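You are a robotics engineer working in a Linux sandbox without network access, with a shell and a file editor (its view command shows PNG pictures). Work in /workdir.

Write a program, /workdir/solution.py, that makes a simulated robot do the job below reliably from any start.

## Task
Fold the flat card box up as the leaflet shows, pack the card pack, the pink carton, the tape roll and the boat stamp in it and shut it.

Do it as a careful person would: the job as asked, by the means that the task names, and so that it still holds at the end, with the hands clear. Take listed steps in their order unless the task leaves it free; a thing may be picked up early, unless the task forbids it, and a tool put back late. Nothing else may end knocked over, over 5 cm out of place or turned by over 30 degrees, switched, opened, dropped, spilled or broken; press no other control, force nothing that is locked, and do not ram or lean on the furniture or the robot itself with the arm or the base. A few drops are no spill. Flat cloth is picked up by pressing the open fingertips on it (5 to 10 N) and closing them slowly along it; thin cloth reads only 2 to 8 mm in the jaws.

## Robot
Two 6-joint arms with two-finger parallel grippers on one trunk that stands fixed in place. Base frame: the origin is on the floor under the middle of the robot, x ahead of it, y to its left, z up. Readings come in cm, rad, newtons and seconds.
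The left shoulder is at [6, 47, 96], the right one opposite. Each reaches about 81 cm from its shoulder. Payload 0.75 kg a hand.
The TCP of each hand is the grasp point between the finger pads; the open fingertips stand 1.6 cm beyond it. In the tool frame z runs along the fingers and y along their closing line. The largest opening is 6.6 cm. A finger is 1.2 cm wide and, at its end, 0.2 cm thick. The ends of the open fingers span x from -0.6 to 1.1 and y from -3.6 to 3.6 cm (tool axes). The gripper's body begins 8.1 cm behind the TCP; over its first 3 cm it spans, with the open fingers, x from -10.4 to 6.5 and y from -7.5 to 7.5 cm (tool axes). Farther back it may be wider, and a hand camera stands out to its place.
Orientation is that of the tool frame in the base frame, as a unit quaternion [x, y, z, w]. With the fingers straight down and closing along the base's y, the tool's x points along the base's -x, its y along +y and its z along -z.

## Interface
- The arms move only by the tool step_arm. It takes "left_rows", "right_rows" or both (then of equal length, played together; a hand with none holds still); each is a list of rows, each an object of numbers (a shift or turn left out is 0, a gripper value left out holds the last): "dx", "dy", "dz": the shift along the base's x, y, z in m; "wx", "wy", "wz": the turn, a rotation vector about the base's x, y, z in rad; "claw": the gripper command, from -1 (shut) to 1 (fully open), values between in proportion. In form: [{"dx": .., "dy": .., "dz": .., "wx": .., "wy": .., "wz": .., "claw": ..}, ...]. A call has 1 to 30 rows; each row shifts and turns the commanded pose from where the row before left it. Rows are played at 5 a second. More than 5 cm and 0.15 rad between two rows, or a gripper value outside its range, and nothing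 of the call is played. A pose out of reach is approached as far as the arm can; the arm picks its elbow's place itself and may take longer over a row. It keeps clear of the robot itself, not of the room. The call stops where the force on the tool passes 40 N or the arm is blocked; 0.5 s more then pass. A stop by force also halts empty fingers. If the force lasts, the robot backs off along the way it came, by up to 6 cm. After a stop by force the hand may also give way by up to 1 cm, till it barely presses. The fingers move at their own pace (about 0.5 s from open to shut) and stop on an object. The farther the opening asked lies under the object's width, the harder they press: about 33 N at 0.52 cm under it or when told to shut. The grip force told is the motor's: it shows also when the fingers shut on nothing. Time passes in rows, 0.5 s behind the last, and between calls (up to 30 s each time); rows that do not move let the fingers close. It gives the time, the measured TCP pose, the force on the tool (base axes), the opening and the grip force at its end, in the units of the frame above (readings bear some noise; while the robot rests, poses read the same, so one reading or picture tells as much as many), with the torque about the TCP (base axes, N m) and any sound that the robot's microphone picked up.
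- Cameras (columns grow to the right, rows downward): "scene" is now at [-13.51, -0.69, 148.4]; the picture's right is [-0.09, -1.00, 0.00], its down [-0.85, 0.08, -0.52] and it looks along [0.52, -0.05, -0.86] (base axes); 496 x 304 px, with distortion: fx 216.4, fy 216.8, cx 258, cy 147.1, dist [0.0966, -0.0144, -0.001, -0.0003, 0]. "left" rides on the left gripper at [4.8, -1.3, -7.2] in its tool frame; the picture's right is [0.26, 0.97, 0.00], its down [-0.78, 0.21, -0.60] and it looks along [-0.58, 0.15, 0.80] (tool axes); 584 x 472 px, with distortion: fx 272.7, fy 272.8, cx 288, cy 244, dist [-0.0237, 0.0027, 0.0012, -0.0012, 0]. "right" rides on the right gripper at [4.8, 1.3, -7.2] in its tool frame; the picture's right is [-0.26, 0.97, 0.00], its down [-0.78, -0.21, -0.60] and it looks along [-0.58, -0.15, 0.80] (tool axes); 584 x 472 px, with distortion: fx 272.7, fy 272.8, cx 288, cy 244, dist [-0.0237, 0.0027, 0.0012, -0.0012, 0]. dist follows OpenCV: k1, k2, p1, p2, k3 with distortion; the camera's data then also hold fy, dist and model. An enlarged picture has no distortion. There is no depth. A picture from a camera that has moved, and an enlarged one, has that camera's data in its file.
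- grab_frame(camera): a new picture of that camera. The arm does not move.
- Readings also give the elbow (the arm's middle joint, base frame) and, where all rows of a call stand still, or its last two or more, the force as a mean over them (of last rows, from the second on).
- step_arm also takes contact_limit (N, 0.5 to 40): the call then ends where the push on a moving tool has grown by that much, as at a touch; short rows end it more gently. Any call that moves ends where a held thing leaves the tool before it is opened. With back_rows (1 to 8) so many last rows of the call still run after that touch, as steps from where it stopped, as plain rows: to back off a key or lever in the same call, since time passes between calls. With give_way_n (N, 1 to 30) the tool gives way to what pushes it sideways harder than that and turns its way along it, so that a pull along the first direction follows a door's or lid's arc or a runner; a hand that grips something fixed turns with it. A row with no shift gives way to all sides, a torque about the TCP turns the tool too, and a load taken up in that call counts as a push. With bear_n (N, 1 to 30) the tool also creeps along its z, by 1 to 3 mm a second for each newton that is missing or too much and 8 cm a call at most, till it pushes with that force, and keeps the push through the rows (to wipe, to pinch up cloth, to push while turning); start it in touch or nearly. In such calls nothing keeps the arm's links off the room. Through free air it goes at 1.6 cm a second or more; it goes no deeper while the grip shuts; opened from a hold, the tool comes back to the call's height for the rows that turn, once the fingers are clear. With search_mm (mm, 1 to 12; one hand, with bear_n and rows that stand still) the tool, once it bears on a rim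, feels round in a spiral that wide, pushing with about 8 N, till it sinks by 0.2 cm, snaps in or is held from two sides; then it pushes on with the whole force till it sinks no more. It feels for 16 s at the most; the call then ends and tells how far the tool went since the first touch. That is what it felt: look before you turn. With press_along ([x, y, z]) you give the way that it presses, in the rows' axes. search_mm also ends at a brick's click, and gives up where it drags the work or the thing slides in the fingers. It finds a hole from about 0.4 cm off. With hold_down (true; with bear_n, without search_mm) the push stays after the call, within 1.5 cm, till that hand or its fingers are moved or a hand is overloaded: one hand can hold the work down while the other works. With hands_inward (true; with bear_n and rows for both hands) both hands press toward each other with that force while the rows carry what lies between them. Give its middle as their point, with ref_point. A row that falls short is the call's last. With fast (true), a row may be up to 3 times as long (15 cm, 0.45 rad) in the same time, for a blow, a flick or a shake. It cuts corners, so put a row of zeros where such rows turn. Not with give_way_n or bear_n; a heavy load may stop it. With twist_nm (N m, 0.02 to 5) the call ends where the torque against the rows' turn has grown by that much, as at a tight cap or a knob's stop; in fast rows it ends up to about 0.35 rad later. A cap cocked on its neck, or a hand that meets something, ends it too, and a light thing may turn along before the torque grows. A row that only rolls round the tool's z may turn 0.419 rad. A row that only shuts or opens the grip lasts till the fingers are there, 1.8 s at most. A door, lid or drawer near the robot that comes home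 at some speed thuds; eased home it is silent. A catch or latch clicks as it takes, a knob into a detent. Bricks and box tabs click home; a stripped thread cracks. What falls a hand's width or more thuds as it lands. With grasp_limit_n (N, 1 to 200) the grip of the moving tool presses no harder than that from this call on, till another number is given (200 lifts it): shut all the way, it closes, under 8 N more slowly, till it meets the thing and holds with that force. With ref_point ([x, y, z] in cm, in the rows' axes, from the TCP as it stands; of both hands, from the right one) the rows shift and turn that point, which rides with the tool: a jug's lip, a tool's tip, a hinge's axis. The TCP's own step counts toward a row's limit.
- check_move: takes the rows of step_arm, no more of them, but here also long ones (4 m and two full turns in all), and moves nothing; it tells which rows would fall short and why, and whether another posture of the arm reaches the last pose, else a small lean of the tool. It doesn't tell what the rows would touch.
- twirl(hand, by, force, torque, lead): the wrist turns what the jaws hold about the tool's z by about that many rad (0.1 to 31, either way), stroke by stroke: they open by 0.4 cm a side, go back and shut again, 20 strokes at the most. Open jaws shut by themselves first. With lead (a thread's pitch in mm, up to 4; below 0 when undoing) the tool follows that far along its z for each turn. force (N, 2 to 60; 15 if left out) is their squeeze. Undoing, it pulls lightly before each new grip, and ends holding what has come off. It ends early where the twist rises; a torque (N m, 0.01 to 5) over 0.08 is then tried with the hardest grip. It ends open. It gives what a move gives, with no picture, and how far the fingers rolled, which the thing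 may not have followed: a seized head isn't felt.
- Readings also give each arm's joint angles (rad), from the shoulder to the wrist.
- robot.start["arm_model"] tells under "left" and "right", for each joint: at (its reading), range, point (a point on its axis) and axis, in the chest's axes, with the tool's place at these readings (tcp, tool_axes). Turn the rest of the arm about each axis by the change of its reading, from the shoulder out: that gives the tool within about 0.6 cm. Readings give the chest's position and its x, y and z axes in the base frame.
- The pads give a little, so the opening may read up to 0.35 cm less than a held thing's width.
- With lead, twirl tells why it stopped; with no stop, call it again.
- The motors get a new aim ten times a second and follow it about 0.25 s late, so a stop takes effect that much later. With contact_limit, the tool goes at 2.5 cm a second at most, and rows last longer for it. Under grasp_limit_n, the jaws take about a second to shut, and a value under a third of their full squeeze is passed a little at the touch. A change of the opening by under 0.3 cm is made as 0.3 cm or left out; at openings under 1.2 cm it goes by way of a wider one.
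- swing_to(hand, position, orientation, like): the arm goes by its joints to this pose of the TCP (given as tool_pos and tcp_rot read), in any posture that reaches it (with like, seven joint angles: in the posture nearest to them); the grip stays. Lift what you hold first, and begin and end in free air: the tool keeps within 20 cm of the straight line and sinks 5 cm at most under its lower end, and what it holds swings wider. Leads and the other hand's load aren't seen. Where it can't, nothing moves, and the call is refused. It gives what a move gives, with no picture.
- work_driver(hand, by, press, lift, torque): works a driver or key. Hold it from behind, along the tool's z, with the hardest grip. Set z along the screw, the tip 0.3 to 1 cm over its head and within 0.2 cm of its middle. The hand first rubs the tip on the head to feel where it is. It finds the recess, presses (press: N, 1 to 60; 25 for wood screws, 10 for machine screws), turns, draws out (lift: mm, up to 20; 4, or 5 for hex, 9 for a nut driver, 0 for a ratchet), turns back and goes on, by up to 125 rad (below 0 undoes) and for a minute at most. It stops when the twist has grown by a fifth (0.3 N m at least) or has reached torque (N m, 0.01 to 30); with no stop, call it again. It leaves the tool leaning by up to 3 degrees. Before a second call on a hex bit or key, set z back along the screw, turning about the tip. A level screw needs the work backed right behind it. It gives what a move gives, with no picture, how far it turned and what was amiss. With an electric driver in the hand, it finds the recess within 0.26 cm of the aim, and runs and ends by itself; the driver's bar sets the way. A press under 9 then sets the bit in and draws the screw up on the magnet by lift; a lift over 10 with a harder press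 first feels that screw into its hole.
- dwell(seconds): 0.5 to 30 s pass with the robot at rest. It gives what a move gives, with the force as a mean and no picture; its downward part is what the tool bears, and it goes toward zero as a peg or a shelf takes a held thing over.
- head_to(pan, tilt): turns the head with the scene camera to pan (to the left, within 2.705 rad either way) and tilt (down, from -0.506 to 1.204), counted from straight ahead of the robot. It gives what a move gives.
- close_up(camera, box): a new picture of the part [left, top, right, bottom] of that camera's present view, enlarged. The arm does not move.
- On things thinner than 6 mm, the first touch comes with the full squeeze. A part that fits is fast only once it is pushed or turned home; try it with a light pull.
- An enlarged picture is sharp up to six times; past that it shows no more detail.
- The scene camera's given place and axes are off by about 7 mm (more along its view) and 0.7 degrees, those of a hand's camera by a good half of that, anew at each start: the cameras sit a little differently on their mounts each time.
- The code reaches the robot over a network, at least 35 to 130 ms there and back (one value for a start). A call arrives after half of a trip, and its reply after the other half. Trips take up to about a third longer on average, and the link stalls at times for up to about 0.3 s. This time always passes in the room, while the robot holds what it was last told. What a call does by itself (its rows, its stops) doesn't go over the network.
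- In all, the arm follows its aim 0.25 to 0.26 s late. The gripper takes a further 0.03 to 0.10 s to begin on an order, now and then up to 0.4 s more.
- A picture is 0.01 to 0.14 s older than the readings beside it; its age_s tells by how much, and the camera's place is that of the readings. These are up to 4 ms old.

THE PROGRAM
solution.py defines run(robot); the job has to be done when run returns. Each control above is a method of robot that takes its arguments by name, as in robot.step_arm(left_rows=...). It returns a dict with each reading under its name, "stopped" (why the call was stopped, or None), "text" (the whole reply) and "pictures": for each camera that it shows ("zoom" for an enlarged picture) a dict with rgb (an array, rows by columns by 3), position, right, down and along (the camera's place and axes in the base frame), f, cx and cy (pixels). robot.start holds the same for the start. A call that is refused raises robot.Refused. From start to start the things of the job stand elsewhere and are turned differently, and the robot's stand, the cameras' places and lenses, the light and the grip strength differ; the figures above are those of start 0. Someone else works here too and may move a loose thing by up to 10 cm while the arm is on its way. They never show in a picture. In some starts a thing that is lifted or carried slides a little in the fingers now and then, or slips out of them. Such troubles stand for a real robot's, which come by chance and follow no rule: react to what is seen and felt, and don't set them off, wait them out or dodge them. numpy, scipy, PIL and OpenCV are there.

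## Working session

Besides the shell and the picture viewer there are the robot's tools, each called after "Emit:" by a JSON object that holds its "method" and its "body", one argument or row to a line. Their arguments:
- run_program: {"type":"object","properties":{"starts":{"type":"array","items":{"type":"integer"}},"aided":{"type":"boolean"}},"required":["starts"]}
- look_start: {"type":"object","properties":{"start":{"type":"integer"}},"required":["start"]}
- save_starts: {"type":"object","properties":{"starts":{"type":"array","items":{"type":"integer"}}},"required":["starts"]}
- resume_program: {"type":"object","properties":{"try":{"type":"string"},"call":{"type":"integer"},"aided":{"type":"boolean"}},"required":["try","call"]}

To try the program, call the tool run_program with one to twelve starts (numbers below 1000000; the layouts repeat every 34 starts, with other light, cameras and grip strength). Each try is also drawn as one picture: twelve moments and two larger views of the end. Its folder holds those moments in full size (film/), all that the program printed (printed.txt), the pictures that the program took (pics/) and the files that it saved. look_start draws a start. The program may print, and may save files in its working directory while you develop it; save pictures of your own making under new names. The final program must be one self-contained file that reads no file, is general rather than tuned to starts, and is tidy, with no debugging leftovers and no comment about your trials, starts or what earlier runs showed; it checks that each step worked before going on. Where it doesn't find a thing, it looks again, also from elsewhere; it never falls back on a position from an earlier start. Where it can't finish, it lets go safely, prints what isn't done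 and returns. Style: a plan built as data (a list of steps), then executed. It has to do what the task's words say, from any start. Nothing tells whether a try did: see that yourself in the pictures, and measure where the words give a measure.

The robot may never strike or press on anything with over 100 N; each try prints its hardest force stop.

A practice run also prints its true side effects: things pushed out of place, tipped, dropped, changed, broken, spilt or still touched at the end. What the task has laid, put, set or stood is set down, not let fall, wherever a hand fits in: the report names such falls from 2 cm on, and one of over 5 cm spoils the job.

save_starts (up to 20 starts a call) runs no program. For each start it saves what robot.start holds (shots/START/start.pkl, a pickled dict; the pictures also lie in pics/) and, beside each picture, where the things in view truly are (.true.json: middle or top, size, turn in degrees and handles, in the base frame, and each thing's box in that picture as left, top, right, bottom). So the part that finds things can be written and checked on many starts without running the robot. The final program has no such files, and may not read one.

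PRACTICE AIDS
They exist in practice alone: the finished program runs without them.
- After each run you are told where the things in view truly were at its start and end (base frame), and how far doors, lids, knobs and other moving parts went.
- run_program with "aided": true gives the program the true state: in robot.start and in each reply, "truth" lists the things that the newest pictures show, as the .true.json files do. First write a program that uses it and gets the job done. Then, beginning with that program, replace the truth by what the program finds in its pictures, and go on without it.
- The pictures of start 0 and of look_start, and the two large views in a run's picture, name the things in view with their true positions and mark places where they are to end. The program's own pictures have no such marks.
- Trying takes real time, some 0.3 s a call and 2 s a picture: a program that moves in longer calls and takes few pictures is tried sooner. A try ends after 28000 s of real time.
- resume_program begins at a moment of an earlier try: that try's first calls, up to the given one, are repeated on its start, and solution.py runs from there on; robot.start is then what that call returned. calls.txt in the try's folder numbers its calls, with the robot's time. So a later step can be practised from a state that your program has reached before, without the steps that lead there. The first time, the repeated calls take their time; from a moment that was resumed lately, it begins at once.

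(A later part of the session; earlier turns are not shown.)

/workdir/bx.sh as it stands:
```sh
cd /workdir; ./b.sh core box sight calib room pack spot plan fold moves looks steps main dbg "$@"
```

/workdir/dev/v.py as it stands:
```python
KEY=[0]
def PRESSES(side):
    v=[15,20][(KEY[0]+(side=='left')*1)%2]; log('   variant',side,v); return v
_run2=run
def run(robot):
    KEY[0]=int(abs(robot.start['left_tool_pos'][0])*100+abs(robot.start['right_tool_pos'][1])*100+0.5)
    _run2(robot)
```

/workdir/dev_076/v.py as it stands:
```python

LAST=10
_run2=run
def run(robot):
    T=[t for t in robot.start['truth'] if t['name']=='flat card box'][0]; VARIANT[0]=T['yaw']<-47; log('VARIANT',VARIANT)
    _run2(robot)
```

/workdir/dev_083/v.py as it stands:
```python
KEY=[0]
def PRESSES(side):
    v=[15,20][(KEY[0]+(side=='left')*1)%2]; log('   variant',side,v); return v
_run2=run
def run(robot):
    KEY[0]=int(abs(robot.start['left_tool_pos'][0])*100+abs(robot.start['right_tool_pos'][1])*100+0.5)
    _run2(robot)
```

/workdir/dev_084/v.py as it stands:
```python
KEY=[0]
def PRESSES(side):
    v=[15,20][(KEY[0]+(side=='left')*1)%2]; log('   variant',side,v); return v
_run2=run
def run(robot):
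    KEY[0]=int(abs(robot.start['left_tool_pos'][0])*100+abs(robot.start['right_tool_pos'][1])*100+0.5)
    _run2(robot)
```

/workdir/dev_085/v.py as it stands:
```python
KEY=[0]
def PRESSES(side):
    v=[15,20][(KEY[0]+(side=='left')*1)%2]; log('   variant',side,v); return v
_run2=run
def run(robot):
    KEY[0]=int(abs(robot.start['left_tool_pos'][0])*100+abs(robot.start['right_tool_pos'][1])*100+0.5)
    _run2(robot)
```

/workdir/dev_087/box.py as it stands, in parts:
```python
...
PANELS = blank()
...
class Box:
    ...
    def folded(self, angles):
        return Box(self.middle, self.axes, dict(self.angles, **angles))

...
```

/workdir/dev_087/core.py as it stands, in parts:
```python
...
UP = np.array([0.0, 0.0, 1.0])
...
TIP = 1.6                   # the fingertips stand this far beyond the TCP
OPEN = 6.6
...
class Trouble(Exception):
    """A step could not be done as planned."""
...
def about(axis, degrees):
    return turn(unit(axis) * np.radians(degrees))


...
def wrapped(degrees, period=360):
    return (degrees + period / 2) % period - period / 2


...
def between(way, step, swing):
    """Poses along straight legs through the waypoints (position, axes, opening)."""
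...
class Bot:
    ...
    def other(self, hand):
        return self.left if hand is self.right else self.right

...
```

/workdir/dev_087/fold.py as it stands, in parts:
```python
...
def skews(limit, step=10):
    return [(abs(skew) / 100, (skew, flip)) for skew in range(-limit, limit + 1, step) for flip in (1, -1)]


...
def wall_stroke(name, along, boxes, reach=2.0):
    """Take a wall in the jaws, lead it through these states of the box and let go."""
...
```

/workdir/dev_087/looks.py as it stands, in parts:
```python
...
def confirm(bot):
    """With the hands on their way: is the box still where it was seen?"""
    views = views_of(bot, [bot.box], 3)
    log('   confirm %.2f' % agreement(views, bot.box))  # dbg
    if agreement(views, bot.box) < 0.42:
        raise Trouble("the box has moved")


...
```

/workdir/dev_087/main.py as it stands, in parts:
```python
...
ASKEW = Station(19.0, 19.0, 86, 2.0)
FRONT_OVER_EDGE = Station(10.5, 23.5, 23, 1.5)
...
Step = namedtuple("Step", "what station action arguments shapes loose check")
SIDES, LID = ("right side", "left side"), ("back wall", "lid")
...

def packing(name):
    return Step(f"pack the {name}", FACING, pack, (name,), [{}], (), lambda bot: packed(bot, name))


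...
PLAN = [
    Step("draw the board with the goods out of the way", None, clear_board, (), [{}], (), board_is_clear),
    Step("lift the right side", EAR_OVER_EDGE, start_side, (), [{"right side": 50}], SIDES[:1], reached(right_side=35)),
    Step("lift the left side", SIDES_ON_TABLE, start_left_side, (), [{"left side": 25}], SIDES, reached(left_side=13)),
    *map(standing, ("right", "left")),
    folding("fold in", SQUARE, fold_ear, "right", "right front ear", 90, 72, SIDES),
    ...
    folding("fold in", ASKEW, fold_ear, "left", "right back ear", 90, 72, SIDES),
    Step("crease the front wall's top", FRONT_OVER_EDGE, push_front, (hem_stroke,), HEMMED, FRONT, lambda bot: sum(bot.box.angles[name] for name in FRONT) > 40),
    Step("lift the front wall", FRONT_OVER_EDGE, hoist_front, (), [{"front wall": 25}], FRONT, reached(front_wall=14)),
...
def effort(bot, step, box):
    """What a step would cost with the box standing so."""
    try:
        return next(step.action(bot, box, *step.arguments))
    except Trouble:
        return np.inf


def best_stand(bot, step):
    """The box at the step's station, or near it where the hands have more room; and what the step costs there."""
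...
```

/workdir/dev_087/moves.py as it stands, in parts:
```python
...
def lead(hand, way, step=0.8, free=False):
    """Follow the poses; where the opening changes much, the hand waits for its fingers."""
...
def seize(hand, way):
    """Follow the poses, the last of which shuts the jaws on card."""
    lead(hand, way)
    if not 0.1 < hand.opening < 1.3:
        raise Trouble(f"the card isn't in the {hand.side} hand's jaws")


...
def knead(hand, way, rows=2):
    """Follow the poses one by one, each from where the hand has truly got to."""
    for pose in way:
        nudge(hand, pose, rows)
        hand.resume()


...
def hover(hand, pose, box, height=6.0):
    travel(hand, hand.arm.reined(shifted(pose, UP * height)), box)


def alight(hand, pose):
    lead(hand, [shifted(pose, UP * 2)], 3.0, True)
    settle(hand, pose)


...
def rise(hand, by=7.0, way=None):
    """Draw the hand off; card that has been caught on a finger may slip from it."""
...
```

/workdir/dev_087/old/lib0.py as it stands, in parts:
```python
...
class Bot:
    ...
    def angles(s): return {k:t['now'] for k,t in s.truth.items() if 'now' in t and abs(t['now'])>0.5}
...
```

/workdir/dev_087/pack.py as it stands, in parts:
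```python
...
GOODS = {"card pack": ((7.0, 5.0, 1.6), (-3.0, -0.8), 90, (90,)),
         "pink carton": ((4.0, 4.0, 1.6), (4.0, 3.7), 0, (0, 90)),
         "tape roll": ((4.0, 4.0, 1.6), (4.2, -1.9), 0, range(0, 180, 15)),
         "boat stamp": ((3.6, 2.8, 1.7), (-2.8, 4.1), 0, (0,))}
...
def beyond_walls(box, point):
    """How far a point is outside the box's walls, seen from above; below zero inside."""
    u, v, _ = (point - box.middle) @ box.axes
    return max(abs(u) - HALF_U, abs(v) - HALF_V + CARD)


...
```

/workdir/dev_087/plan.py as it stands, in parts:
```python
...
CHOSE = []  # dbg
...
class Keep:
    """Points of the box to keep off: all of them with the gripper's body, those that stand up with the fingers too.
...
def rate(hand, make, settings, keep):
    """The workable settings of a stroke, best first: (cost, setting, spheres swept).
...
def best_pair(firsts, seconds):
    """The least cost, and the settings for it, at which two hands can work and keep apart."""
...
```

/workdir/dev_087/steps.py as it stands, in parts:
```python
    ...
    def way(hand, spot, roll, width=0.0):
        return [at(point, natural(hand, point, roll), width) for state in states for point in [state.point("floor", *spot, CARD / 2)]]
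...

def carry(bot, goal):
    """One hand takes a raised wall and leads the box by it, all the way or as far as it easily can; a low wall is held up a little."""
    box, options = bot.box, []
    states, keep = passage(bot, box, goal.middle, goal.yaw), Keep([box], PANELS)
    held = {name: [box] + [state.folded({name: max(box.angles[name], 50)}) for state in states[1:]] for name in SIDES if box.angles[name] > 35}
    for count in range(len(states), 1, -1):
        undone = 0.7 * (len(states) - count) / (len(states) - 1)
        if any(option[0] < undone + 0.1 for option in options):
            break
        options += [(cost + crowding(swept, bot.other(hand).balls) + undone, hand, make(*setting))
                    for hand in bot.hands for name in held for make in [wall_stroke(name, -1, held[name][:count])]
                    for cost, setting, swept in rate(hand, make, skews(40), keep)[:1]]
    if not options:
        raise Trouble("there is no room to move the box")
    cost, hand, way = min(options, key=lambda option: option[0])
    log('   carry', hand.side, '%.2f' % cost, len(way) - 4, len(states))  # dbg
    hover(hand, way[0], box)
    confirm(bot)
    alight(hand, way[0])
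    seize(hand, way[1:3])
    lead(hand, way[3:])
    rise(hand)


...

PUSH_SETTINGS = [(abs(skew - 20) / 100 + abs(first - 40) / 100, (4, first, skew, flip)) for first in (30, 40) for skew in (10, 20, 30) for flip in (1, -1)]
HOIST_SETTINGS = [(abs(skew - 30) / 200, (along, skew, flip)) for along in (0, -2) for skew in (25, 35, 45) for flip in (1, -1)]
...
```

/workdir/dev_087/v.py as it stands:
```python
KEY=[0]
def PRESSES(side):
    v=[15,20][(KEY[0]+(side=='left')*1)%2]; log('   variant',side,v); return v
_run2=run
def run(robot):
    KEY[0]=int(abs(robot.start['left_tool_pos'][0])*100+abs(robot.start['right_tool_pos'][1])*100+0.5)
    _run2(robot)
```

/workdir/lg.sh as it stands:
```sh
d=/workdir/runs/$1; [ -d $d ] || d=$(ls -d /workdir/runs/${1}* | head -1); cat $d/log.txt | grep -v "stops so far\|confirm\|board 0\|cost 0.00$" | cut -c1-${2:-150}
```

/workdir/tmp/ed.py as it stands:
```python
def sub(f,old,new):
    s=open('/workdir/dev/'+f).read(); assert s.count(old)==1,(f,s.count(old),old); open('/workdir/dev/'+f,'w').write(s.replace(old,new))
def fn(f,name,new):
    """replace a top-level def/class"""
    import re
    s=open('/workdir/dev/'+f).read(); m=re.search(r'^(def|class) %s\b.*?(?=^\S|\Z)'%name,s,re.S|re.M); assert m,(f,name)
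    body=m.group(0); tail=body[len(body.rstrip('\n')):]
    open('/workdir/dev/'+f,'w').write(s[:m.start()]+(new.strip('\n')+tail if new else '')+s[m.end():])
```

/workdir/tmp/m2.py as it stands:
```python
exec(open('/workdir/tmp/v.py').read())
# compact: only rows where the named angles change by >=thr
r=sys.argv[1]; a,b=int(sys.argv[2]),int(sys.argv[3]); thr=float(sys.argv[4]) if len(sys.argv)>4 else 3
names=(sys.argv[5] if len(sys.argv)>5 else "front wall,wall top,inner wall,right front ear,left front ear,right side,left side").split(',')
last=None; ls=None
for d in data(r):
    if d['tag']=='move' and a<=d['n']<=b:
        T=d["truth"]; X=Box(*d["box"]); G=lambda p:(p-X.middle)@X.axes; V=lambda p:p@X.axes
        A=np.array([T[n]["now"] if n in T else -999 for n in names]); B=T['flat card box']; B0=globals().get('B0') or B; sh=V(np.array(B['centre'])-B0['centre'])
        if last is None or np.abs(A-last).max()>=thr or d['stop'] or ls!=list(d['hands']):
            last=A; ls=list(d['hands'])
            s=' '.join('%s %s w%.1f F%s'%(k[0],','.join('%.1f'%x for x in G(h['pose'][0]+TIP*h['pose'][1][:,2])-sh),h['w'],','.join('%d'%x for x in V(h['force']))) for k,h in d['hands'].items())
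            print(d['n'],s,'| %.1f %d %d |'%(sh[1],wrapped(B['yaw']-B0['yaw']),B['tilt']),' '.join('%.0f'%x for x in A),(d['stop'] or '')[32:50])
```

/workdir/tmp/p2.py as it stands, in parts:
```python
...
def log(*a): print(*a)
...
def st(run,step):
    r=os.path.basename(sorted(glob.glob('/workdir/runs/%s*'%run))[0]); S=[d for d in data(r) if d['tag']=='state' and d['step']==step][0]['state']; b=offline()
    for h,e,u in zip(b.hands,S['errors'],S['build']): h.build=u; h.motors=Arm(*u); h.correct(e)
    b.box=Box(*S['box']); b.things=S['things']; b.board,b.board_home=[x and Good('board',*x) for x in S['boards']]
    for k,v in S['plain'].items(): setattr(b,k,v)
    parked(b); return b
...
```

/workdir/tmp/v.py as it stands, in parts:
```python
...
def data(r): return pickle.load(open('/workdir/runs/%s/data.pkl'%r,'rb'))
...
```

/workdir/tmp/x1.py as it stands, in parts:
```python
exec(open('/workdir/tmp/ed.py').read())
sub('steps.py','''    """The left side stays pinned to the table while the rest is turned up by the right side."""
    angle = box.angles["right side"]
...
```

```bash
cd /workdir && cat tmp/ed.py && python3 - <<'E'
exec(open('/workdir/tmp/ed.py').read())
sub('steps.py','''    log('   carry', hand.side, '%.2f' % cost, len(way) - 4, len(states))  # dbg
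    hover(hand, way[0], box)
    confirm(bot)
    alight(hand, way[0])
    seize(hand, way[1:3])
    lead(hand, way[3:])
    rise(hand)
''','''    log('   carry', hand.side, '%.2f' % cost, len(way) - 4, len(states))  # dbg
    lead_wall(hand, way, box)
''')
sub('steps.py','''def carry(bot, goal):''','''def lead_wall(hand, way, box):
    hover(hand, way[0], box)
    confirm(hand.bot)
    alight(hand, way[0])
    seize(hand, way[1:3])
    lead(hand, way[3:])
    rise(hand)


def carry(bot, goal):''')
sub('steps.py','''PUSH_SETTINGS = ''','''def square_side(bot, box, side, name):
    """Set a side upright again that has been drawn outward with its ears; leaning, it would turn them into the front wall's way."""
    hand, make = getattr(bot, side), wall_stroke(name, 0, [box.folded({name: angle}) for angle in (box.angles[name], 88, 93, 90)])
    cost, setting, _ = best_pair(rate(hand, make, skews(40), Keep([box], PANELS)), [(0, None, bot.other(hand).balls)])
    yield cost
    lead_wall(hand, make(*setting), box)
    bot.done.add(name)


PUSH_SETTINGS = ''')
sub('main.py','''def packing(name):''','''def squaring(side):
    name = side + " side"
    return Step("square up the " + name, FRONT_OVER_EDGE, square_side, (side, name), [{name: 88}], SIDES,
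                lambda bot: bot.box.angles[name] > (70 if name in bot.done else 83))


def packing(name):''')
sub('main.py','''    Step("crease the front wall's top",''','''    *map(squaring, ("left", "right")),
    Step("crease the front wall's top",''')
E
cat tmp/t4.py; cat tmp/rs.py; cat b.sh
```

```text
def sub(f,old,new):
    s=open('/workdir/dev/'+f).read(); assert s.count(old)==1,(f,s.count(old),old); open('/workdir/dev/'+f,'w').write(s.replace(old,new))
def fn(f,name,new):
    """replace a top-level def/class"""
    import re
    s=open('/workdir/dev/'+f).read(); m=re.search(r'^(def|class) %s\b.*?(?=^\S|\Z)'%name,s,re.S|re.M); assert m,(f,name)
    body=m.group(0); tail=body[len(body.rstrip('\n')):]
    open('/workdir/dev/'+f,'w').write(s[:m.start()]+(new.strip('\n')+tail if new else '')+s[m.end():])
exec(open('/workdir/tmp/p2.py').read())
b=st(sys.argv[1],0); b.wall=61.5 if b.edge>17 else 76.5; b.box=b.box.folded({'back wall':3})
def shift_board(p):
    m=cdist(b.things[:,:2],b.board.dots()[:,:2]).min(1)<2; b.things=b.things.copy(); b.things[m]+=p-b.board.foot; b.board=Good('board',p,b.board.yaw)
for step in PLAN+TIDYING:
    if step.action is clear_board and not step.check(b):
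        p=board_place(b, list(stands(b)), lambda place: max(64, board_reach(b, place)) + np.linalg.norm(place - b.board.foot)); 
        print('clear',p,choose(b.right,drag_stroke(b.right,b.board,p-b.board.foot,0),drag_settings(b.board,p-b.board.foot,0),Keep([b.box])),CHOSE[0]); shift_board(p); print(step.check(b))
    if step.action is fetch_board: print(step.check(b)); p=near_place(b); shift_board(p); print('near',p,board_reach(b,p),step.check(b))
    if step.action is pack: b.done.add(step.arguments[0])
    if step.action is return_board:
        p=b.board_home.foot; print('back',choose(b.right,drag_stroke(b.right,b.board,p-b.board.foot,0),drag_settings(b.board,p-b.board.foot,0),Keep([b.box])),CHOSE[0])
    if step.station:
        t=time.time(); box,c=best_stand(b,step); n=stood(b,b.box,*step.station[:3]); b.box=box; effort(b,step,box)
        print('%-38s %.1fs'%(step.what,time.time()-t),box.middle[:2],round(box.yaw),'(nominal)' if np.allclose(n.middle,box.middle) and abs(n.yaw-box.yaw)<1 else 'MOVED','%.1f'%leeway(b,box),'%.2f'%c,*CHOSE)
    b.box=b.box.folded(step.shapes[0])
# usage: rs.py step last first run [run...]  -> writes dev/r.py with the states saved before that step (index in that run), prints the call numbers
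import sys,pickle,glob,numpy as np
np.set_printoptions(threshold=10**7,legacy='1.25')
def plain(x):
    if isinstance(x,np.ndarray): return np.round(x,6).tolist()
    if isinstance(x,dict): return {a:plain(b) for a,b in x.items()}
    if isinstance(x,(list,tuple)): return [plain(a) for a in x]
    if isinstance(x,np.generic): return x.item()
    return x
k,first,last=map(int,sys.argv[1:4]); out={}
for r in sys.argv[4:]:
    r='/workdir/runs/'+r; D=pickle.load(open(r+'/data.pkl','rb'))
    d=[d for d in D if d['tag']=='state' and d['step']==k][0]
    t=[float(l.split()[1]) for l in open(r+'/calls.txt') if l.split()[0]==str(d['n'])][0]
    out[t]=(plain(d['state']),first,last,d['n']); print(r,'call',d['n'],t)
open('/workdir/dev/r.py','w').write('\nRESUME=%r\n'%out)
cd /workdir; F=""; for n in "$@"; do F="$F dev/$n.py"; done; cat $F > solution.py; python3 -m py_compile solution.py
```

```bash
cd /workdir && python3 tmp/t4.py 085_start74 2>&1 | sed -n 7,14p | cut -c1-170; python3 tmp/rs.py 9 9 15 085_start74 085_start70 && ./bx.sh r
```

```text
fold in the left front ear             3.5s [38.71 12.29] 42 MOVED 3.0 0.43 [0.38 0.05 0.  ] ((0, 0, 1), (5, 10, 0, 0, 45))
fold in the right back ear             1.0s [37.31 10.86] 42 (nominal) 3.0 0.15 [0.   0.15 0.  ] ((0, 0, -1), (-5, -10, 15, 225, 0))
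square up the left side                0.1s [34.56  1.65] -22 (nominal) 5.4 0.00 [0. 0. 0.] ((0, -1), None)
square up the right side               0.1s [34.56  1.65] -22 (nominal) 5.4 0.10 [0.1 0.  0. ] ((-10, 1), None)
crease the front wall's top            0.5s [34.56  1.65] -22 (nominal) 5.5 0.09 [0.   0.07 0.1 ] ((4, 40, 20, 1), (-3, 0, 0, 0, 270))
lift the front wall                    0.5s [34.56  1.65] -22 (nominal) 4.3 0.29 [0.11 0.17 0.06] ((-2, 35, 1), (-3, 0, 15, 90, 270))
stand up the front wall                0.4s [34.56  1.65] -22 (nominal) 5.1 0.10 [0.   0.1  0.03] ((4, 40, 20, 1), (0, 0, 15, 90, 135))
roll the front wall and lock its tabs  0.6s [34.56  1.65] -22 (nominal) 5.0 0.27 [0.   0.27 0.  ] ((4, 0, 20, 1), (0, 2, 30, 90, 180))
/workdir/runs/085_start74 call 407 853.4
/workdir/runs/085_start70 call 405 854.8
```

Emit:
{"method": "resume_program", "body": {
  "try": "085_start74",
  "call": 407,
  "aided": true
}}

```text
start 74: the program ran to its end; ended at 1269 s after 225 calls; force stops 1, the hardest at 40 N; side effects: none; picture: runs/088_start74/film.png
truly, at the start (base frame, cm): flat card box middle [36.4, 12.9, 74.1], turned -64.0 degrees; card pack middle [58.8, -3.7, 75.7], turned -45.0 degrees; flat card box inside top [36.6, 13.0, 74.3], turned -64.0 degrees; pink carton middle [64.7, -10.5, 75.7], turned -56.0 degrees; tape roll middle [51.3, -9.5, 75.7], turned 131.0 degrees; boat stamp middle [56.8, -15.9, 75.7], turned -39.0 degrees; flat card box front wall middle [28.5, 9.0, 74.1], turned to -0.0 degrees (shut 90.0, open 0.0); flat card box wall top middle [26.2, 7.9, 74.1], turned to -0.0 degrees (shut 90.0, open 0.0); flat card box inner wall middle [24.1, 6.8, 74.1], turned to 0.0 degrees (shut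 90.0, open 0.0); flat card box right front ear middle [33.1, -0.8, 74.1], turned to -0.0 degrees (shut 90.0, open 0.0); flat card box left front ear middle [23.5, 18.6, 74.1], turned to -0.0 degrees (shut 90.0, open 0.0); flat card box right side middle [41.2, 3.2, 74.1], turned to 0.0 degrees (shut 90.0, open 0.0); flat card box left side middle [31.6, 22.6, 74.1], turned to 0.0 degrees (shut 90.0, open 0.0); flat card box back wall middle [44.3, 16.8, 74.1], turned to -0.0 degrees (shut 90.0, open 0.0); flat card box right back ear middle [49.0, 7.1, 74.1], turned to 0.0 degrees (shut 90.0, open 0.0); flat card box left back ear middle [39.5, 26.4, 74.1], turned to 0.0 degrees (shut 90.0, open 0.0)
truly, at the end (base frame, cm): flat card box middle [34.2, 1.7, 74.1], turned -23.0 degrees; card pack middle [58.8, -3.8, 75.7], turned -44.0 degrees; flat card box inside top [34.2, 1.9, 74.3], turned -23.0 degrees; pink carton middle [64.8, -10.5, 75.7], turned -55.0 degrees; tape roll middle [51.4, -9.8, 75.7], turned 132.0 degrees; boat stamp middle [57.0, -16.1, 75.7], turned -38.0 degrees; flat card box left lid wing middle [31.9, 21.5, 74.2], turned to 1.1 degrees (shut 90.0, open 0.0); flat card box lid flap middle [43.8, 24.7, 74.2], turned to 0.8 degrees (shut 90.0, open 0.0); flat card box lid middle [40.8, 17.5, 74.2], turned to -0.2 degrees (shut 90.0, open 0.0); flat card box left back ear middle [30.9, 10.0, 76.3], turned to 88.6 degrees (shut 90.0, open 0.0); flat card box wall top middle [31.7, -4.2, 78.5], turned to 86.1 degrees (shut 90.0, open 0.0); flat card box back wall middle [37.6, 9.8, 74.2], turned to 0.2 degrees (shut 90.0, open 0.0); striped hand towel middle [29.0, 66.1, 75.7], its own corners [[32.5, 55.5, 74.3], [21.1, 64.1, 74.1], [29.4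, 71.5, 79.1], [36.8, 68.2, 74.1]], 36% lying open; flat card box front wall middle [31.6, -4.5, 76.3], turned to 89.3 degrees (shut 90.0, open 0.0); flat card box inner wall middle [31.8, -3.8, 76.4], turned to 93.0 degrees (shut 90.0, open 0.0); flat card box left side middle [26.2, 5.0, 76.3], turned to 90.7 degrees (shut 90.0, open 0.0)
truly, parts that move: flat card box front wall turns from 90 (shut) to 0 (open) degrees: -0 at the start, -2.9 to 89.9 on the way, 89.3 at the end; flat card box wall top turns from 90 (shut) to 0 (open) degrees: -0 at the start, -1.1 to 98.1 on the way, 86.1 at the end; flat card box inner wall turns from 90 (shut) to 0 (open) degrees: 0 at the start, -1.3 to 109.2 on the way, 93 at the end; flat card box right front ear turns from 90 (shut) to 0 (open) degrees: -0 at the start, -78.8 to 172 on the way, 89.5 at the end; flat card box left front ear turns from 90 (shut) to 0 (open) degrees: -0 at the start, -77.4 to 172.1 on the way, 89.6 at the end; flat card box right side turns from 90 (shut) to 0 (open) degrees: 0 at the start, 0 to 161.9 on the way, 89.9 at the end; flat card box left side turns from 90 (shut) to 0 (open) degrees: 0 at the start, -0.1 to 159.9 on the way, 90.7 at the end; flat card box back wall turns from 90 (shut) to 0 (open) degrees: -0 at the start, -0.9 to 7.7 on the way, 0.2 at the end
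```

```bash
cd /workdir && ./lg.sh 088_start74 150; python3 tmp/m2.py 088_start74 440 640 3 | cut -c1-130 | awk '/^4[45]/ || /^5[5-9]/ || /^6/'
```

```text
STEP square up the left side 408
  bring [36.35 -0.11] -22 cost 0.25
   carry left 0.35 4 6
  look 422 0.74 [36.2  5.6] 4 err [0.6 0.4] 1 rs:90 ls:77
  look 425 0.74 [36.2  5.6] 4 err [0.6 0.4] 1 rs:90 ls:77
  bring [36.35 -0.11] -22 cost 0.23
   carry left 0.49 3 4
  look 441 0.73 [36.5  2.2] -11 err [0.6 0.4] 0 rs:91 ls:77
  bring [36.35 -0.11] -22 cost 0.24
   carry right 0.23 2 2
  look 455 0.72 [36.1  1. ] -20 err [0.6 0.4] 0 rs:91 ls:77
   cost 0.40 [0.4 0.  0. ] ((-40, 1), None)
  look 470 0.73 [36.1  1. ] -20 err [0.6 0.4] 0 rs:91 ls:90
STEP crease the front wall's top 470
  bring [34.56  1.65] -22 cost 0.09
   carry left 0.00 2 2
  look 487 0.72 [35.1  1.5] -21 err [0.7 0.3] 1 rs:91 ls:90
   cost 0.09 [0.   0.07 0.1 ] ((4, 40, 20, 1), (-3, 0, 0, 0, 270))
  look 521 0.73 [35.  2.] -20 err [0.6 0.3] 1 fw:2 wt:49 iw:4
STEP lift the front wall 521
   cost 0.35 [0.07 0.24 0.19] ((-2, 25, 1), (-3, 2, 15, 135, 315))
  look 550 0.70 [35.  2.] -20 err [0.6 0.3] 1 fw:18 wt:56(49) iw:-1(4)
STEP stand up the front wall 550
   cost 0.10 [0.   0.1  0.06] ((4, 40, 20, 1), (0, 0, 15, 90, 135))
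  look 582 0.72 [34.7  2.4] -21 err [0.6 0.4] 0 fw:34 wt:55(49) iw:-3(4)
STEP roll the front wall and lock its tabs 582
   cost 0.29 [0.02 0.27 0.  ] ((4, 0, 20, 1), (0, 2, 30, 90, 180))
   press [0.31 0.   0.01] ((-5, 26, 150, 30), None)
   SOUND 621 heard: click, click
  look 632 0.70 [34.8  2. ] -22 err [0.6 0.3] 1 fw:87 iw:95 rs:93 ls:92
end 869 cpu 33 {'grab_frame': (43, 30), 'step_arm': (163, 260), 'close_up': (19, 10)}
443 r 8.1,-0.5,11.2 w3.0 F-6,-11,0 | 0.0 0 0 | 0 -0 0 91 92 88 76 
457 l -16.5,8.5,18.7 w3.0 F-5,2,0 | -1.3 -9 0 | 0 -0 0 91 92 88 76 
551 r 5.5,-13.3,8.2 w0.0 F-2,-4,2 | -0.6 -10 0 | 21 49 4 90 92 88 89 
552 l -18.2,21.5,21.5 w0.0 F-4,2,-2 | -0.6 -10 0 | 21 49 4 90 92 88 89 
562 r 5.5,-13.1,4.8 w0.0 F-3,-5,3 | -0.6 -10 0 | 21 49 4 90 92 88 89 
568 r 5.4,-10.1,3.6 w0.0 F0,-2,-5 | -0.6 -10 0 | 30 51 4 90 92 88 89 
569 r 5.5,-9.2,4.4 w0.0 F0,-2,-7 | -0.6 -10 0 | 39 60 4 90 92 88 89 
570 r 5.5,-8.1,4.9 w0.0 F-3,-8,2 | -0.6 -10 0 | 48 68 5 90 92 88 89 
571 r 5.5,-7.0,5.2 w0.0 F-2,-10,2 | -0.7 -10 0 | 59 70 5 90 92 88 89 
572 r 5.5,-5.8,5.3 w0.0 F-3,-9,2 | -0.7 -10 0 | 70 72 6 90 92 88 89 
573 r 5.5,-4.9,5.2 w0.0 F-3,-10,2 | -0.7 -10 0 | 79 72 6 90 92 88 89 
574 r 5.3,-10.1,4.7 w0.0 F4,6,-4 | -0.7 -10 0 | 37 49 4 90 92 88 89 
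576 l 0.2,1.9,6.8 w0.0 F8,-5,-3 | -0.4 -10 0 | 36 49 4 90 92 88 89 
577 r 7.6,-33.9,20.9 w6.6 F5,3,0 | -0.4 -10 0 | 36 49 4 90 92 88 89 
578 l -15.4,34.3,22.0 w6.6 F6,0,0 | -0.4 -10 0 | 36 49 4 90 92 88 89 
583 r 5.7,-12.6,11.3 w0.0 F-3,-6,1 | -0.4 -10 0 | 36 49 4 90 92 88 89 
584 l -16.5,23.4,21.6 w0.0 F-4,2,-1 | -0.4 -10 0 | 36 49 4 90 92 88 89 
594 r 5.9,-12.5,7.5 w0.0 F-3,-6,1 | -0.4 -10 0 | 36 49 4 90 92 88 89 
598 r 6.0,-7.4,6.3 w0.0 F-3,-9,1 | -0.4 -10 0 | 57 57 4 90 92 88 89 
599 r 5.9,-6.9,5.9 w2.1 F-3,-9,2 | -0.4 -10 0 | 61 71 6 90 92 88 89 
600 r 5.9,-6.5,5.6 w4.0 F-4,-10,2 | -0.4 -10 0 | 68 80 8 90 92 88 89 
601 r 5.9,-6.3,5.1 w5.7 F-3,-11,3 | -0.4 -10 0 | 74 86 9 90 92 88 89 
602 r 5.8,-5.7,4.7 w5.7 F-2,-11,2 | -0.4 -10 0 | 79 89 9 90 92 88 89 
603 r 5.8,-5.3,4.3 w5.3 F-3,-12,4 | -0.4 -10 0 | 81 91 10 94 92 89 89 
604 r 5.8,-4.9,4.0 w4.5 F-2,-10,6 | -0.4 -10 0 | 81 94 11 95 95 90 90 
605 r 5.9,-4.6,3.5 w4.2 F-4,-15,9 | -0.4 -10 0 | 85 94 15 97 97 92 92 
606 r 5.9,-4.6,3.1 w4.1 F2,-4,18 | -0.4 -10 0 | 86 91 24 96 96 92 92 
607 r 5.1,-4.7,1.3 w3.9 F1,1,4 | -0.4 -10 0 | 88 97 40 90 90 91 91 
608 r 4.9,-5.0,1.3 w3.9 F-1,0,1 | -0.4 -10 0 | 88 98 44 90 90 91 91 
611 r 5.8,-4.9,0.9 w3.0 F1,1,6 | -0.4 -10 0 | 88 98 51 90 90 91 91 
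612 r 5.8,-5.2,0.7 w2.3 F6,16,-3 | -0.4 -10 0 | 88 97 61 90 90 91 91 
613 r 5.8,-5.8,1.0 w0.9 F3,8,1 | -0.4 -10 0 | 90 70 109 90 90 90 91 
615 l 0.4,3.1,5.4 w0.0 F0,0,-4 | -0.4 -10 1 | 90 72 108 90 90 90 91 
620 l -3.0,-5.5,4.4 w1.2 F1,0,16 | -0.4 -10 2 | 90 75 105 90 90 90 91 
621 r 5.6,-6.0,0.8 w1.2 F0,0,1 | -0.7 -12 0 | 89 86 93 90 90 90 91 
622 l -3.1,-4.9,10.6 w1.2 F1,0,-5 | -0.7 -12 0 | 89 86 93 90 90 90 91 
623 r 5.6,-6.2,0.9 w2.5 F0,0,-3 | -0.7 -12 0 | 89 86 93 90 90 90 91 
626 l -10.0,28.5,29.1 w6.6 F6,0,2 | -0.7 -12 0 | 89 86 93 90 90 90 91 
628 r 10.3,-28.5,22.2 w6.6 F5,4,0 | -0.7 -12 0 | 89 86 93 90 90 90 91 
```

```bash
cd /workdir && python3 - <<'E'
exec(open('/workdir/tmp/ed.py').read())
fn('main.py','squaring','')
sub('main.py','''    *map(squaring, ("left", "right")),
''','''    Step("square up the left side", ASKEW, square_side, ("right", "left side"), [{"left side": 88}], SIDES,
         lambda bot: bot.box.angles["left side"] > (70 if "left side" in bot.done else 83)),
''')
E
sed -n 28,48p dev/main.py; cat > tmp/t5.py <<'E'
exec(open('/workdir/tmp/p2.py').read())
import glob
for f in sorted(glob.glob('/workdir/runs/085_start*')):
    b=st(os.path.basename(f),9); step=PLAN[9]
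    box,c=best_stand(b,step); off=max(np.linalg.norm(box.middle-b.box.middle),abs(wrapped(box.yaw-b.box.yaw))/4)
    print(f[-7:],round(b.box.angles['left side']),'%.2f off %.1f here %.2f'%(c,off,effort(b,step,b.box)),*CHOSE)
E
python3 tmp/t5.py
```

```text
def folding(what, station, action, side, name, rest, least, loose, *more):
    return Step(f"{what} the {name}", station, action, (side, name, *more), [{name: rest}], loose + (name,), reached(**{name: least}))


def standing(side):
    name, ears = side + " side", (side + " front ear", side + " back ear")
    return Step("stand up the " + name, SQUARE, press_side, (side, name), [{name: 86, **dict.fromkeys(ears, -36)}], SIDES + ears, reached(**{name: 76}))


def packing(name):
    return Step(f"pack the {name}", FACING, pack, (name,), [{}], (), lambda bot: packed(bot, name))


def lid_down(bot, short):
    back, lid = (bot.box.angles[name] for name in LID)
    return back > 86 - short / 2 and back + lid > 180 - short


PLAN = [
    Step("draw the board with the goods out of the way", None, clear_board, (), [{}], (), board_is_clear),
    Step("lift the right side", EAR_OVER_EDGE, start_side, (), [{"right side": 50}], SIDES[:1], reached(right_side=35)),
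start68 80 0.19 off 0.4 here 0.19 [0.19 0.   0.  ] ((10, 1), None)
start70 75 0.22 off 0.2 here 0.23 [0.23 0.   0.  ] ((10, 1), None)
start71 82 0.23 off 1.8 here 0.43 [0.43 0.   0.  ] ((20, 1), None)
start73 81 0.24 off 1.7 here 0.46 [0.46 0.   0.  ] ((20, 1), None)
start74 77 0.25 off 1.6 here 0.42 [0.42 0.   0.  ] ((20, 1), None)
start76 83 0.26 off 1.4 here 0.40 [0.4 0.  0. ] ((20, 1), None)
start77 79 0.15 off 0.3 here 0.15 [0.15 0.   0.  ] ((10, 1), None)
start78 78 0.36 off 2.5 here 0.93 [0.93 0.   0.  ] ((30, 1), None)
start80 83 0.22 off 0.1 here 0.22 [0.22 0.   0.  ] ((10, 1), None)
start81 82 0.18 off 0.3 here 0.16 [0.16 0.   0.  ] ((10, 1), None)
start83 79 0.16 off 0.5 here 0.16 [0.16 0.   0.  ] ((10, 1), None)
start98 81 0.41 off 2.6 here 1.03 [1.03 0.   0.  ] ((30, 1), None)
```

```bash
cd /workdir && cat > tmp/j1.py <<'E'
exec(open('/workdir/tmp/v.py').read())
import glob
for r in sys.argv[1:]:
  for f in sorted(glob.glob(f'/workdir/runs/{r}_start*/data.pkl')):
    name=f.split('/')[-2]; last={}
    for d in data(name):
        if d['tag']!='move': continue
        low=any(h['pose'][0][2]<86 for h in d['hands'].values())
        for k in list(GOODS)+['flat card box','goods board']:
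            if k in d['truth']:
                c=np.array(d['truth'][k]['centre'])
                if k in last and np.linalg.norm(c-last[k][0])>2.5 and not low and not last[k][1] : print(name,d['n'],k,last[k][0],c)
                last[k]=(c,low)
E
timeout 500 python3 tmp/j1.py 083 084 085 2>&1 | cut -c1-130 | head -40
```

```text
(no output)
```

```bash
cd /workdir && cat > tmp/j2.py <<'E'
exec(open('/workdir/tmp/v.py').read())
import glob
for r in sys.argv[1:]:
  for f in sorted(glob.glob(f'/workdir/runs/{r}_start*/data.pkl')):
    name=f.split('/')[-2]; last={}; step=None
    for d in data(name):
        if d['tag']=='state': step=d['step']
        if d['tag']!='move' or 'goods board' not in d['truth']: continue
        B=d['truth']['goods board']
        for k in list(GOODS):
            if k in d['truth']:
                c=np.array(d['truth'][k]['centre']); rel=(c-B['centre'])@about(UP,B['yaw'])
                held=any(h['w']<5.2 and np.linalg.norm(h['pose'][0]-c)<3 for h in d['hands'].values())
                if k in last and np.linalg.norm(c-last[k][0])>2 and np.linalg.norm(rel-last[k][1])>2 and not held and not last[k][2] and (step is None or step<25): print(name,step,d['n'],k,last[k][0],c)
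                last[k]=(c,rel,held)
E
timeout 550 python3 tmp/j2.py 083 084 085 2>&1 | cut -c1-130 | head -30
```

```text
083_start19 19 904 pink carton [63.2 -9.5 75.7] [60.2 -9.5 75.7]
083_start20 23 1069 pink carton [37.9  3.7 75.1] [36.7  5.6 75.1]
083_start20 23 1100 pink carton [36.9  5.7 75.1] [38.8  4.7 75.1]
083_start21 24 1105 card pack [33.1  5.4 75.1] [31.4  2.7 75.1]
083_start21 24 1105 pink carton [40.7  8.  75.1] [39.1  5.1 75.1]
083_start21 24 1105 tape roll [39.5  2.2 75.1] [37.7 -0.7 75.1]
083_start21 24 1105 boat stamp [35.  10.5 75.1] [33.5  7.7 75.1]
083_start23 19 858 boat stamp [ 56.  -13.   75.8] [58.  -8.2 75.7]
083_start23 19 865 boat stamp [57.8 -8.3 75.7] [ 50.3 -15.   76.3]
084_start38 9 578 tape roll [52.4 -6.9 75.7] [52.1 -9.3 75.7]
084_start38 9 578 boat stamp [ 55.3 -14.9  75.7] [ 56.  -16.8  75.7]
```

```bash
cd /workdir && cat > dev/d.py <<'E'

_lead=lead; DROPPED=[]
def lead(hand,way,step=0.8,free=False):
    import sys
    f=sys._getframe(1); b=hand.bot
    rng=np.random.default_rng(int(abs(b.board_home.foot.sum())*1000) if b.board_home else 0); which,gap=rng.integers(4),rng.uniform(-2.8,2.8)
    if f.f_code.co_name=='pack' and len(way)==6 and not DROPPED and f.f_locals['name']==list(GOODS)[which]:
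        DROPPED.append(1); poses=list(between(way,0.3,0.08))
        k=next((i for i,p in enumerate(poses) if beyond_walls(b.box,p[0]+TIP*p[1][:,2])<gap),len(poses)-1)
        _lead(hand,[way[0],poses[k]],2.0,True); knead(hand,[(*hand.pose,min(OPEN,hand.opening+0.9))],4)
        T=TRUTH[f.f_locals['name']]; log('  DROP',b.n,f.f_locals['name'],'%.1f'%gap,(np.array(T['centre'])-b.box.middle)@b.box.axes,T.get('tilt'))
        raise Trouble('dev drop')
    return _lead(hand,way,step,free)
E
./bx.sh d
```

```text
(no output)
```

Emit:
{"method": "run_program", "body": {
  "starts": [159,160,161,162,163,164,165,166,167,168,169,170],
  "aided": true
}}

```text
start 159: the program ran to its end; ended at 2141 s after 1021 calls; force stops 1, the hardest at 40 N; side effects: none; picture: runs/089_start159/film.png
truly, at the start (base frame, cm): flat card box middle [35.6, 13.8, 74.1], turned -55.0 degrees; card pack middle [58.4, -1.3, 75.7], turned -49.0 degrees; flat card box inside top [35.8, 13.9, 74.3], turned -55.0 degrees; pink carton middle [63.8, -8.5, 75.7], turned -60.0 degrees; tape roll middle [50.5, -6.7, 75.7], turned 127.0 degrees; boat stamp middle [55.7, -13.4, 75.7], turned -43.0 degrees; flat card box back wall middle [42.9, 18.9, 74.1], turned to -0.0 degrees (shut 90.0, open 0.0); flat card box right side middle [41.8, 5.0, 74.1], turned to 0.0 degrees (shut 90.0, open 0.0); flat card box right back ear middle [49.0, 10.0, 74.1], turned to 0.0 degrees (shut 90.0, open 0.0); flat card box left side middle [29.4, 22.7, 74.1], turned to 0.0 degrees (shut 90.0, open 0.0); flat card box front wall middle [28.4, 8.8, 74.1], turned to -0.0 degrees (shut 90.0, open 0.0); flat card box left back ear middle [36.6, 27.7, 74.1], turned to 0.0 degrees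 (shut 90.0, open 0.0); flat card box lid middle [49.7, 23.6, 74.1], turned to -0.0 degrees (shut 90.0, open 0.0); flat card box wall top middle [26.4, 7.3, 74.1], turned to -0.0 degrees (shut 90.0, open 0.0); flat card box right front ear middle [34.4, -0.2, 74.1], turned to -0.0 degrees (shut 90.0, open 0.0); flat card box right lid wing middle [55.5, 15.8, 74.1], turned to 0.0 degrees (shut 90.0, open 0.0)
truly, at the end (base frame, cm): flat card box middle [34.7, 2.2, 74.1], turned -5.0 degrees; card pack middle [50.9, 1.5, 75.3], turned 27.0 degrees; flat card box inside top [34.7, 2.4, 74.3], turned -5.0 degrees; pink carton middle [62.8, -9.9, 75.7], turned -68.0 degrees; tape roll middle [49.8, -6.3, 75.7], turned 119.0 degrees; boat stamp middle [54.0, -13.6, 75.7], turned -51.0 degrees; flat card box lid flap middle [36.5, 22.5, 85.0], turned to 61.4 degrees (shut 90.0, open 0.0); flat card box left lid wing middle [28.0, 17.6, 81.4], turned to 95.3 degrees (shut 90.0, open 0.0); flat card box lid middle [36.1, 17.6, 79.9], turned to -0.5 degrees (shut 90.0, open 0.0); flat card box right lid wing middle [44.0, 16.2, 81.4], turned to 96.1 degrees (shut 90.0, open 0.0); flat card box back wall middle [35.4, 10.7, 75.4], turned to 33.9 degrees (shut 90.0, open 0.0); flat card box left back ear middle [29.1, 9.1, 76.3], turned to 90.8 degrees (shut 90.0, open 0.0); striped hand towel middle [29.0, 66.1, 75.7], its own corners [[32.5, 55.5, 74.3], [21.1, 64.1, 74.1], [29.4, 71.5, 79.1], [36.8, 68.2, 74.1]], 36% lying open; flat card box wall top middle [34.1, -4.1, 78.4], turned to 92.6 degrees (shut 90.0, open 0.0); flat card box front wall middle [34.1, -4.4, 76.3], turned to 89.3 degrees (shut 90.0, open 0.0); flat card box inner wall middle [34.2, -3.7, 76.3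], turned to 86.4 degrees (shut 90.0, open 0.0)
truly, parts that move: flat card box back wall turns from 90 (shut) to 0 (open) degrees: -0 at the start, -0.6 to 60.7 on the way, 33.9 at the end; flat card box right side turns from 90 (shut) to 0 (open) degrees: 0 at the start, 0 to 161.7 on the way, 89.5 at the end; flat card box right back ear turns from 90 (shut) to 0 (open) degrees: 0 at the start, -78.8 to 172 on the way, 93.3 at the end; flat card box left side turns from 90 (shut) to 0 (open) degrees: 0 at the start, 0 to 159 on the way, 89.5 at the end; flat card box front wall turns from 90 (shut) to 0 (open) degrees: -0 at the start, -2.8 to 90.6 on the way, 89.3 at the end; flat card box left back ear turns from 90 (shut) to 0 (open) degrees: 0 at the start, -75.6 to 172.1 on the way, 90.8 at the end; flat card box lid turns from 90 (shut) to 0 (open) degrees: -0 at the start, -7.8 to 12.3 on the way, -0.5 at the end; flat card box wall top turns from 90 (shut) to 0 (open) degrees: -0 at the start, -1.5 to 98.2 on the way, 92.6 at the end
Letting go: dev drop.
Letting go: the card pack isn't where it should be.
Letting go: the card pack isn't where it should be.
Letting go: the card pack isn't where it should be.
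Letting go: the card pack isn't where it should be.
Letting go: the card pack isn't where it should be.
Letting go: every try to pack the card pack has failed.
Not done: pack the card pack; pack the pink carton; pack the tape roll; pack the boat stamp; set the goods clear of the lid; shut the lid; press the lid home

start 160: the program ran to its end; ended at 2368 s after 1152 calls; force stops 1, the hardest at 40 N; side effects: boat stamp was let fall 3 cm into its place; picture: runs/089_start160/film.png
truly, at the start (base frame, cm): flat card box middle [33.8, 13.6, 74.1], turned -44.0 degrees; card pack middle [58.9, -4.8, 75.7], turned -47.0 degrees; flat card box inside top [33.9, 13.8, 74.3], turned -44.0 degrees; pink carton middle [64.6, -11.7, 75.7], turned -58.0 degrees; tape roll middle [51.2, -10.4, 75.7], turned 129.0 degrees; boat stamp middle [56.6, -17.0, 75.7], turned -41.0 degrees; flat card box front wall middle [27.7, 7.2, 74.1], turned to -0.0 degrees (shut 90.0, open 0.0); flat card box right side middle [41.7, 6.2, 74.1], turned to 0.0 degrees (shut 90.0, open 0.0); flat card box wall top middle [26.0, 5.4, 74.1], turned to -0.0 degrees (shut 90.0, open 0.0); flat card box right front ear middle [35.4, -0.4, 74.1], turned to -0.0 degrees (shut 90.0, open 0.0); flat card box inner wall middle [24.3, 3.7, 74.1], turned to 0.0 degrees (shut 90.0, open 0.0); flat card box back wall middle [39.9, 20.0, 74.1], turned to -0.0 degrees (shut 90.0, open 0.0); flat card box left side middle [26.0, 21.1, 74.1], turned to 0.0 degrees (shut 90.0, open 0.0); flat card box right back ear middle [47.7, 12.5, 74.1], turned to 0.0 degrees (shut 90.0, open 0.0); flat card box left front ear middle [19.8, 14.5, 74.1], turned to -0.0 degrees (shut 90.0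, open 0.0); flat card box left back ear middle [32.1, 27.4, 74.1], turned to 0.0 degrees (shut 90.0, open 0.0)
truly, at the end (base frame, cm): flat card box middle [34.3, 1.3, 74.1], turned -22.0 degrees; card pack middle [31.1, 1.7, 75.1], turned -21.0 degrees; flat card box inside top [34.4, 1.4, 74.3], turned -22.0 degrees; pink carton middle [39.4, 3.2, 75.1], turned -22.0 degrees; tape roll middle [37.3, -2.1, 75.1], turned 113.0 degrees; boat stamp middle [38.2, -4.8, 76.3], turned -20.0 degrees; flat card box left lid wing middle [33.4, 20.1, 77.2], turned to 97.2 degrees (shut 90.0, open 0.0); flat card box lid flap middle [43.3, 23.3, 78.0], turned to 61.5 degrees (shut 90.0, open 0.0); flat card box lid middle [40.8, 17.1, 75.6], turned to -1.4 degrees (shut 90.0, open 0.0); flat card box left back ear middle [30.9, 9.5, 76.3], turned to 91.1 degrees (shut 90.0, open 0.0); flat card box wall top middle [31.9, -4.6, 78.5], turned to 81.8 degrees (shut 90.0, open 0.0); flat card box front wall middle [31.8, -4.9, 76.3], turned to 89.4 degrees (shut 90.0, open 0.0); flat card box right lid wing middle [48.2, 14.1, 77.2], turned to 96.9 degrees (shut 90.0, open 0.0); striped hand towel middle [29.0, 66.1, 75.7], its own corners [[32.5, 55.5, 74.3], [21.1, 64.1, 74.1], [29.4, 71.5, 79.1], [36.8, 68.2, 74.1]], 36% lying open; flat card box inner wall middle [32.1, -4.2, 76.4], turned to 97.1 degrees (shut 90.0, open 0.0); flat card box back wall middle [37.7, 9.4, 74.5], turned to 8.7 degrees (shut 90.0, open 0.0)
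truly, parts that move: flat card box front wall turns from 90 (shut) to 0 (open) degrees: -0 at the start, -3.2 to 90.9 on the way, 89.4 at the end; flat card box right side turns from 90 (shut) to 0 (open) degrees: 0 at the start, 0 to 161.7 on the way, 89.3 at the end; flat card box wall top turns from 90 (shut) to 0 (open) degrees: -0 at the start, -1.2 to 98.6 on the way, 81.8 at the end; flat card box right front ear turns from 90 (shut) to 0 (open) degrees: -0 at the start, -78.9 to 172 on the way, 89.5 at the end; flat card box inner wall turns from 90 (shut) to 0 (open) degrees: 0 at the start, -1.4 to 109.6 on the way, 97.1 at the end; flat card box back wall turns from 90 (shut) to 0 (open) degrees: -0 at the start, -0.2 to 58 on the way, 8.7 at the end; flat card box left side turns from 90 (shut) to 0 (open) degrees: 0 at the start, 0 to 160.1 on the way, 89.5 at the end; flat card box right back ear turns from 90 (shut) to 0 (open) degrees: 0 at the start, -78.9 to 172.1 on the way, 90.5 at the end
Letting go: dev drop.
Letting go: the boat stamp isn't in the jaws.
Letting go: the boat stamp isn't where it should be.
Letting go: the boat stamp isn't where it should be.
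Letting go: the boat stamp isn't where it should be.
Letting go: the boat stamp isn't where it should be.
Letting go: every try to pack the boat stamp has failed.
Not done: pack the boat stamp; set the goods clear of the lid; shut the lid; press the lid home

start 161: the program ran to its end; ended at 2330 s after 1236 calls; force stops 1, the hardest at 51 N; side effects: none; picture: runs/089_start161/film.png
truly, at the start (base frame, cm): flat card box middle [35.8, 12.9, 74.1], turned -54.0 degrees; card pack middle [57.8, -1.5, 75.7], turned -43.0 degrees; flat card box inside top [36.0, 13.0, 74.3], turned -54.0 degrees; pink carton middle [64.0, -8.0, 75.7], turned -54.0 degrees; tape roll middle [50.6, -7.7, 75.7], turned 133.0 degrees; boat stamp middle [56.4, -13.9, 75.7], turned -37.0 degrees; flat card box left side middle [29.5, 21.6, 74.1], turned to 0.0 degrees (shut 90.0, open 0.0); flat card box front wall middle [28.7, 7.7, 74.1], turned to -0.0 degrees (shut 90.0, open 0.0); flat card box left front ear middle [22.2, 16.3, 74.1], turned to -0.0 degrees (shut 90.0, open 0.0); flat card box wall top middle [26.7, 6.2, 74.1], turned to -0.0 degrees (shut 90.0, open 0.0); flat card box back wall middle [43.0, 18.0, 74.1], turned to -0.0 degrees (shut 90.0, open 0.0); flat card box left back ear middle [36.6, 26.7, 74.1], turned to 0.0 degrees (shut 90.0, open 0.0); flat card box inner wall middle [24.7, 4.8, 74.1], turned to 0.0 degrees (shut 90.0, open 0.0); flat card box right side middle [42.2, 4.1, 74.1], turned to 0.0 degrees (shut 90.0, open 0.0); flat card box right front ear middle [34.8, -1.2, 74.1], turned to -0.0 degrees (shut 90.0, open 0.0); flat card box right back ear middle [49.2, 9.3, 74.1], turned to 0.0 degrees (shut 90.0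, open 0.0)
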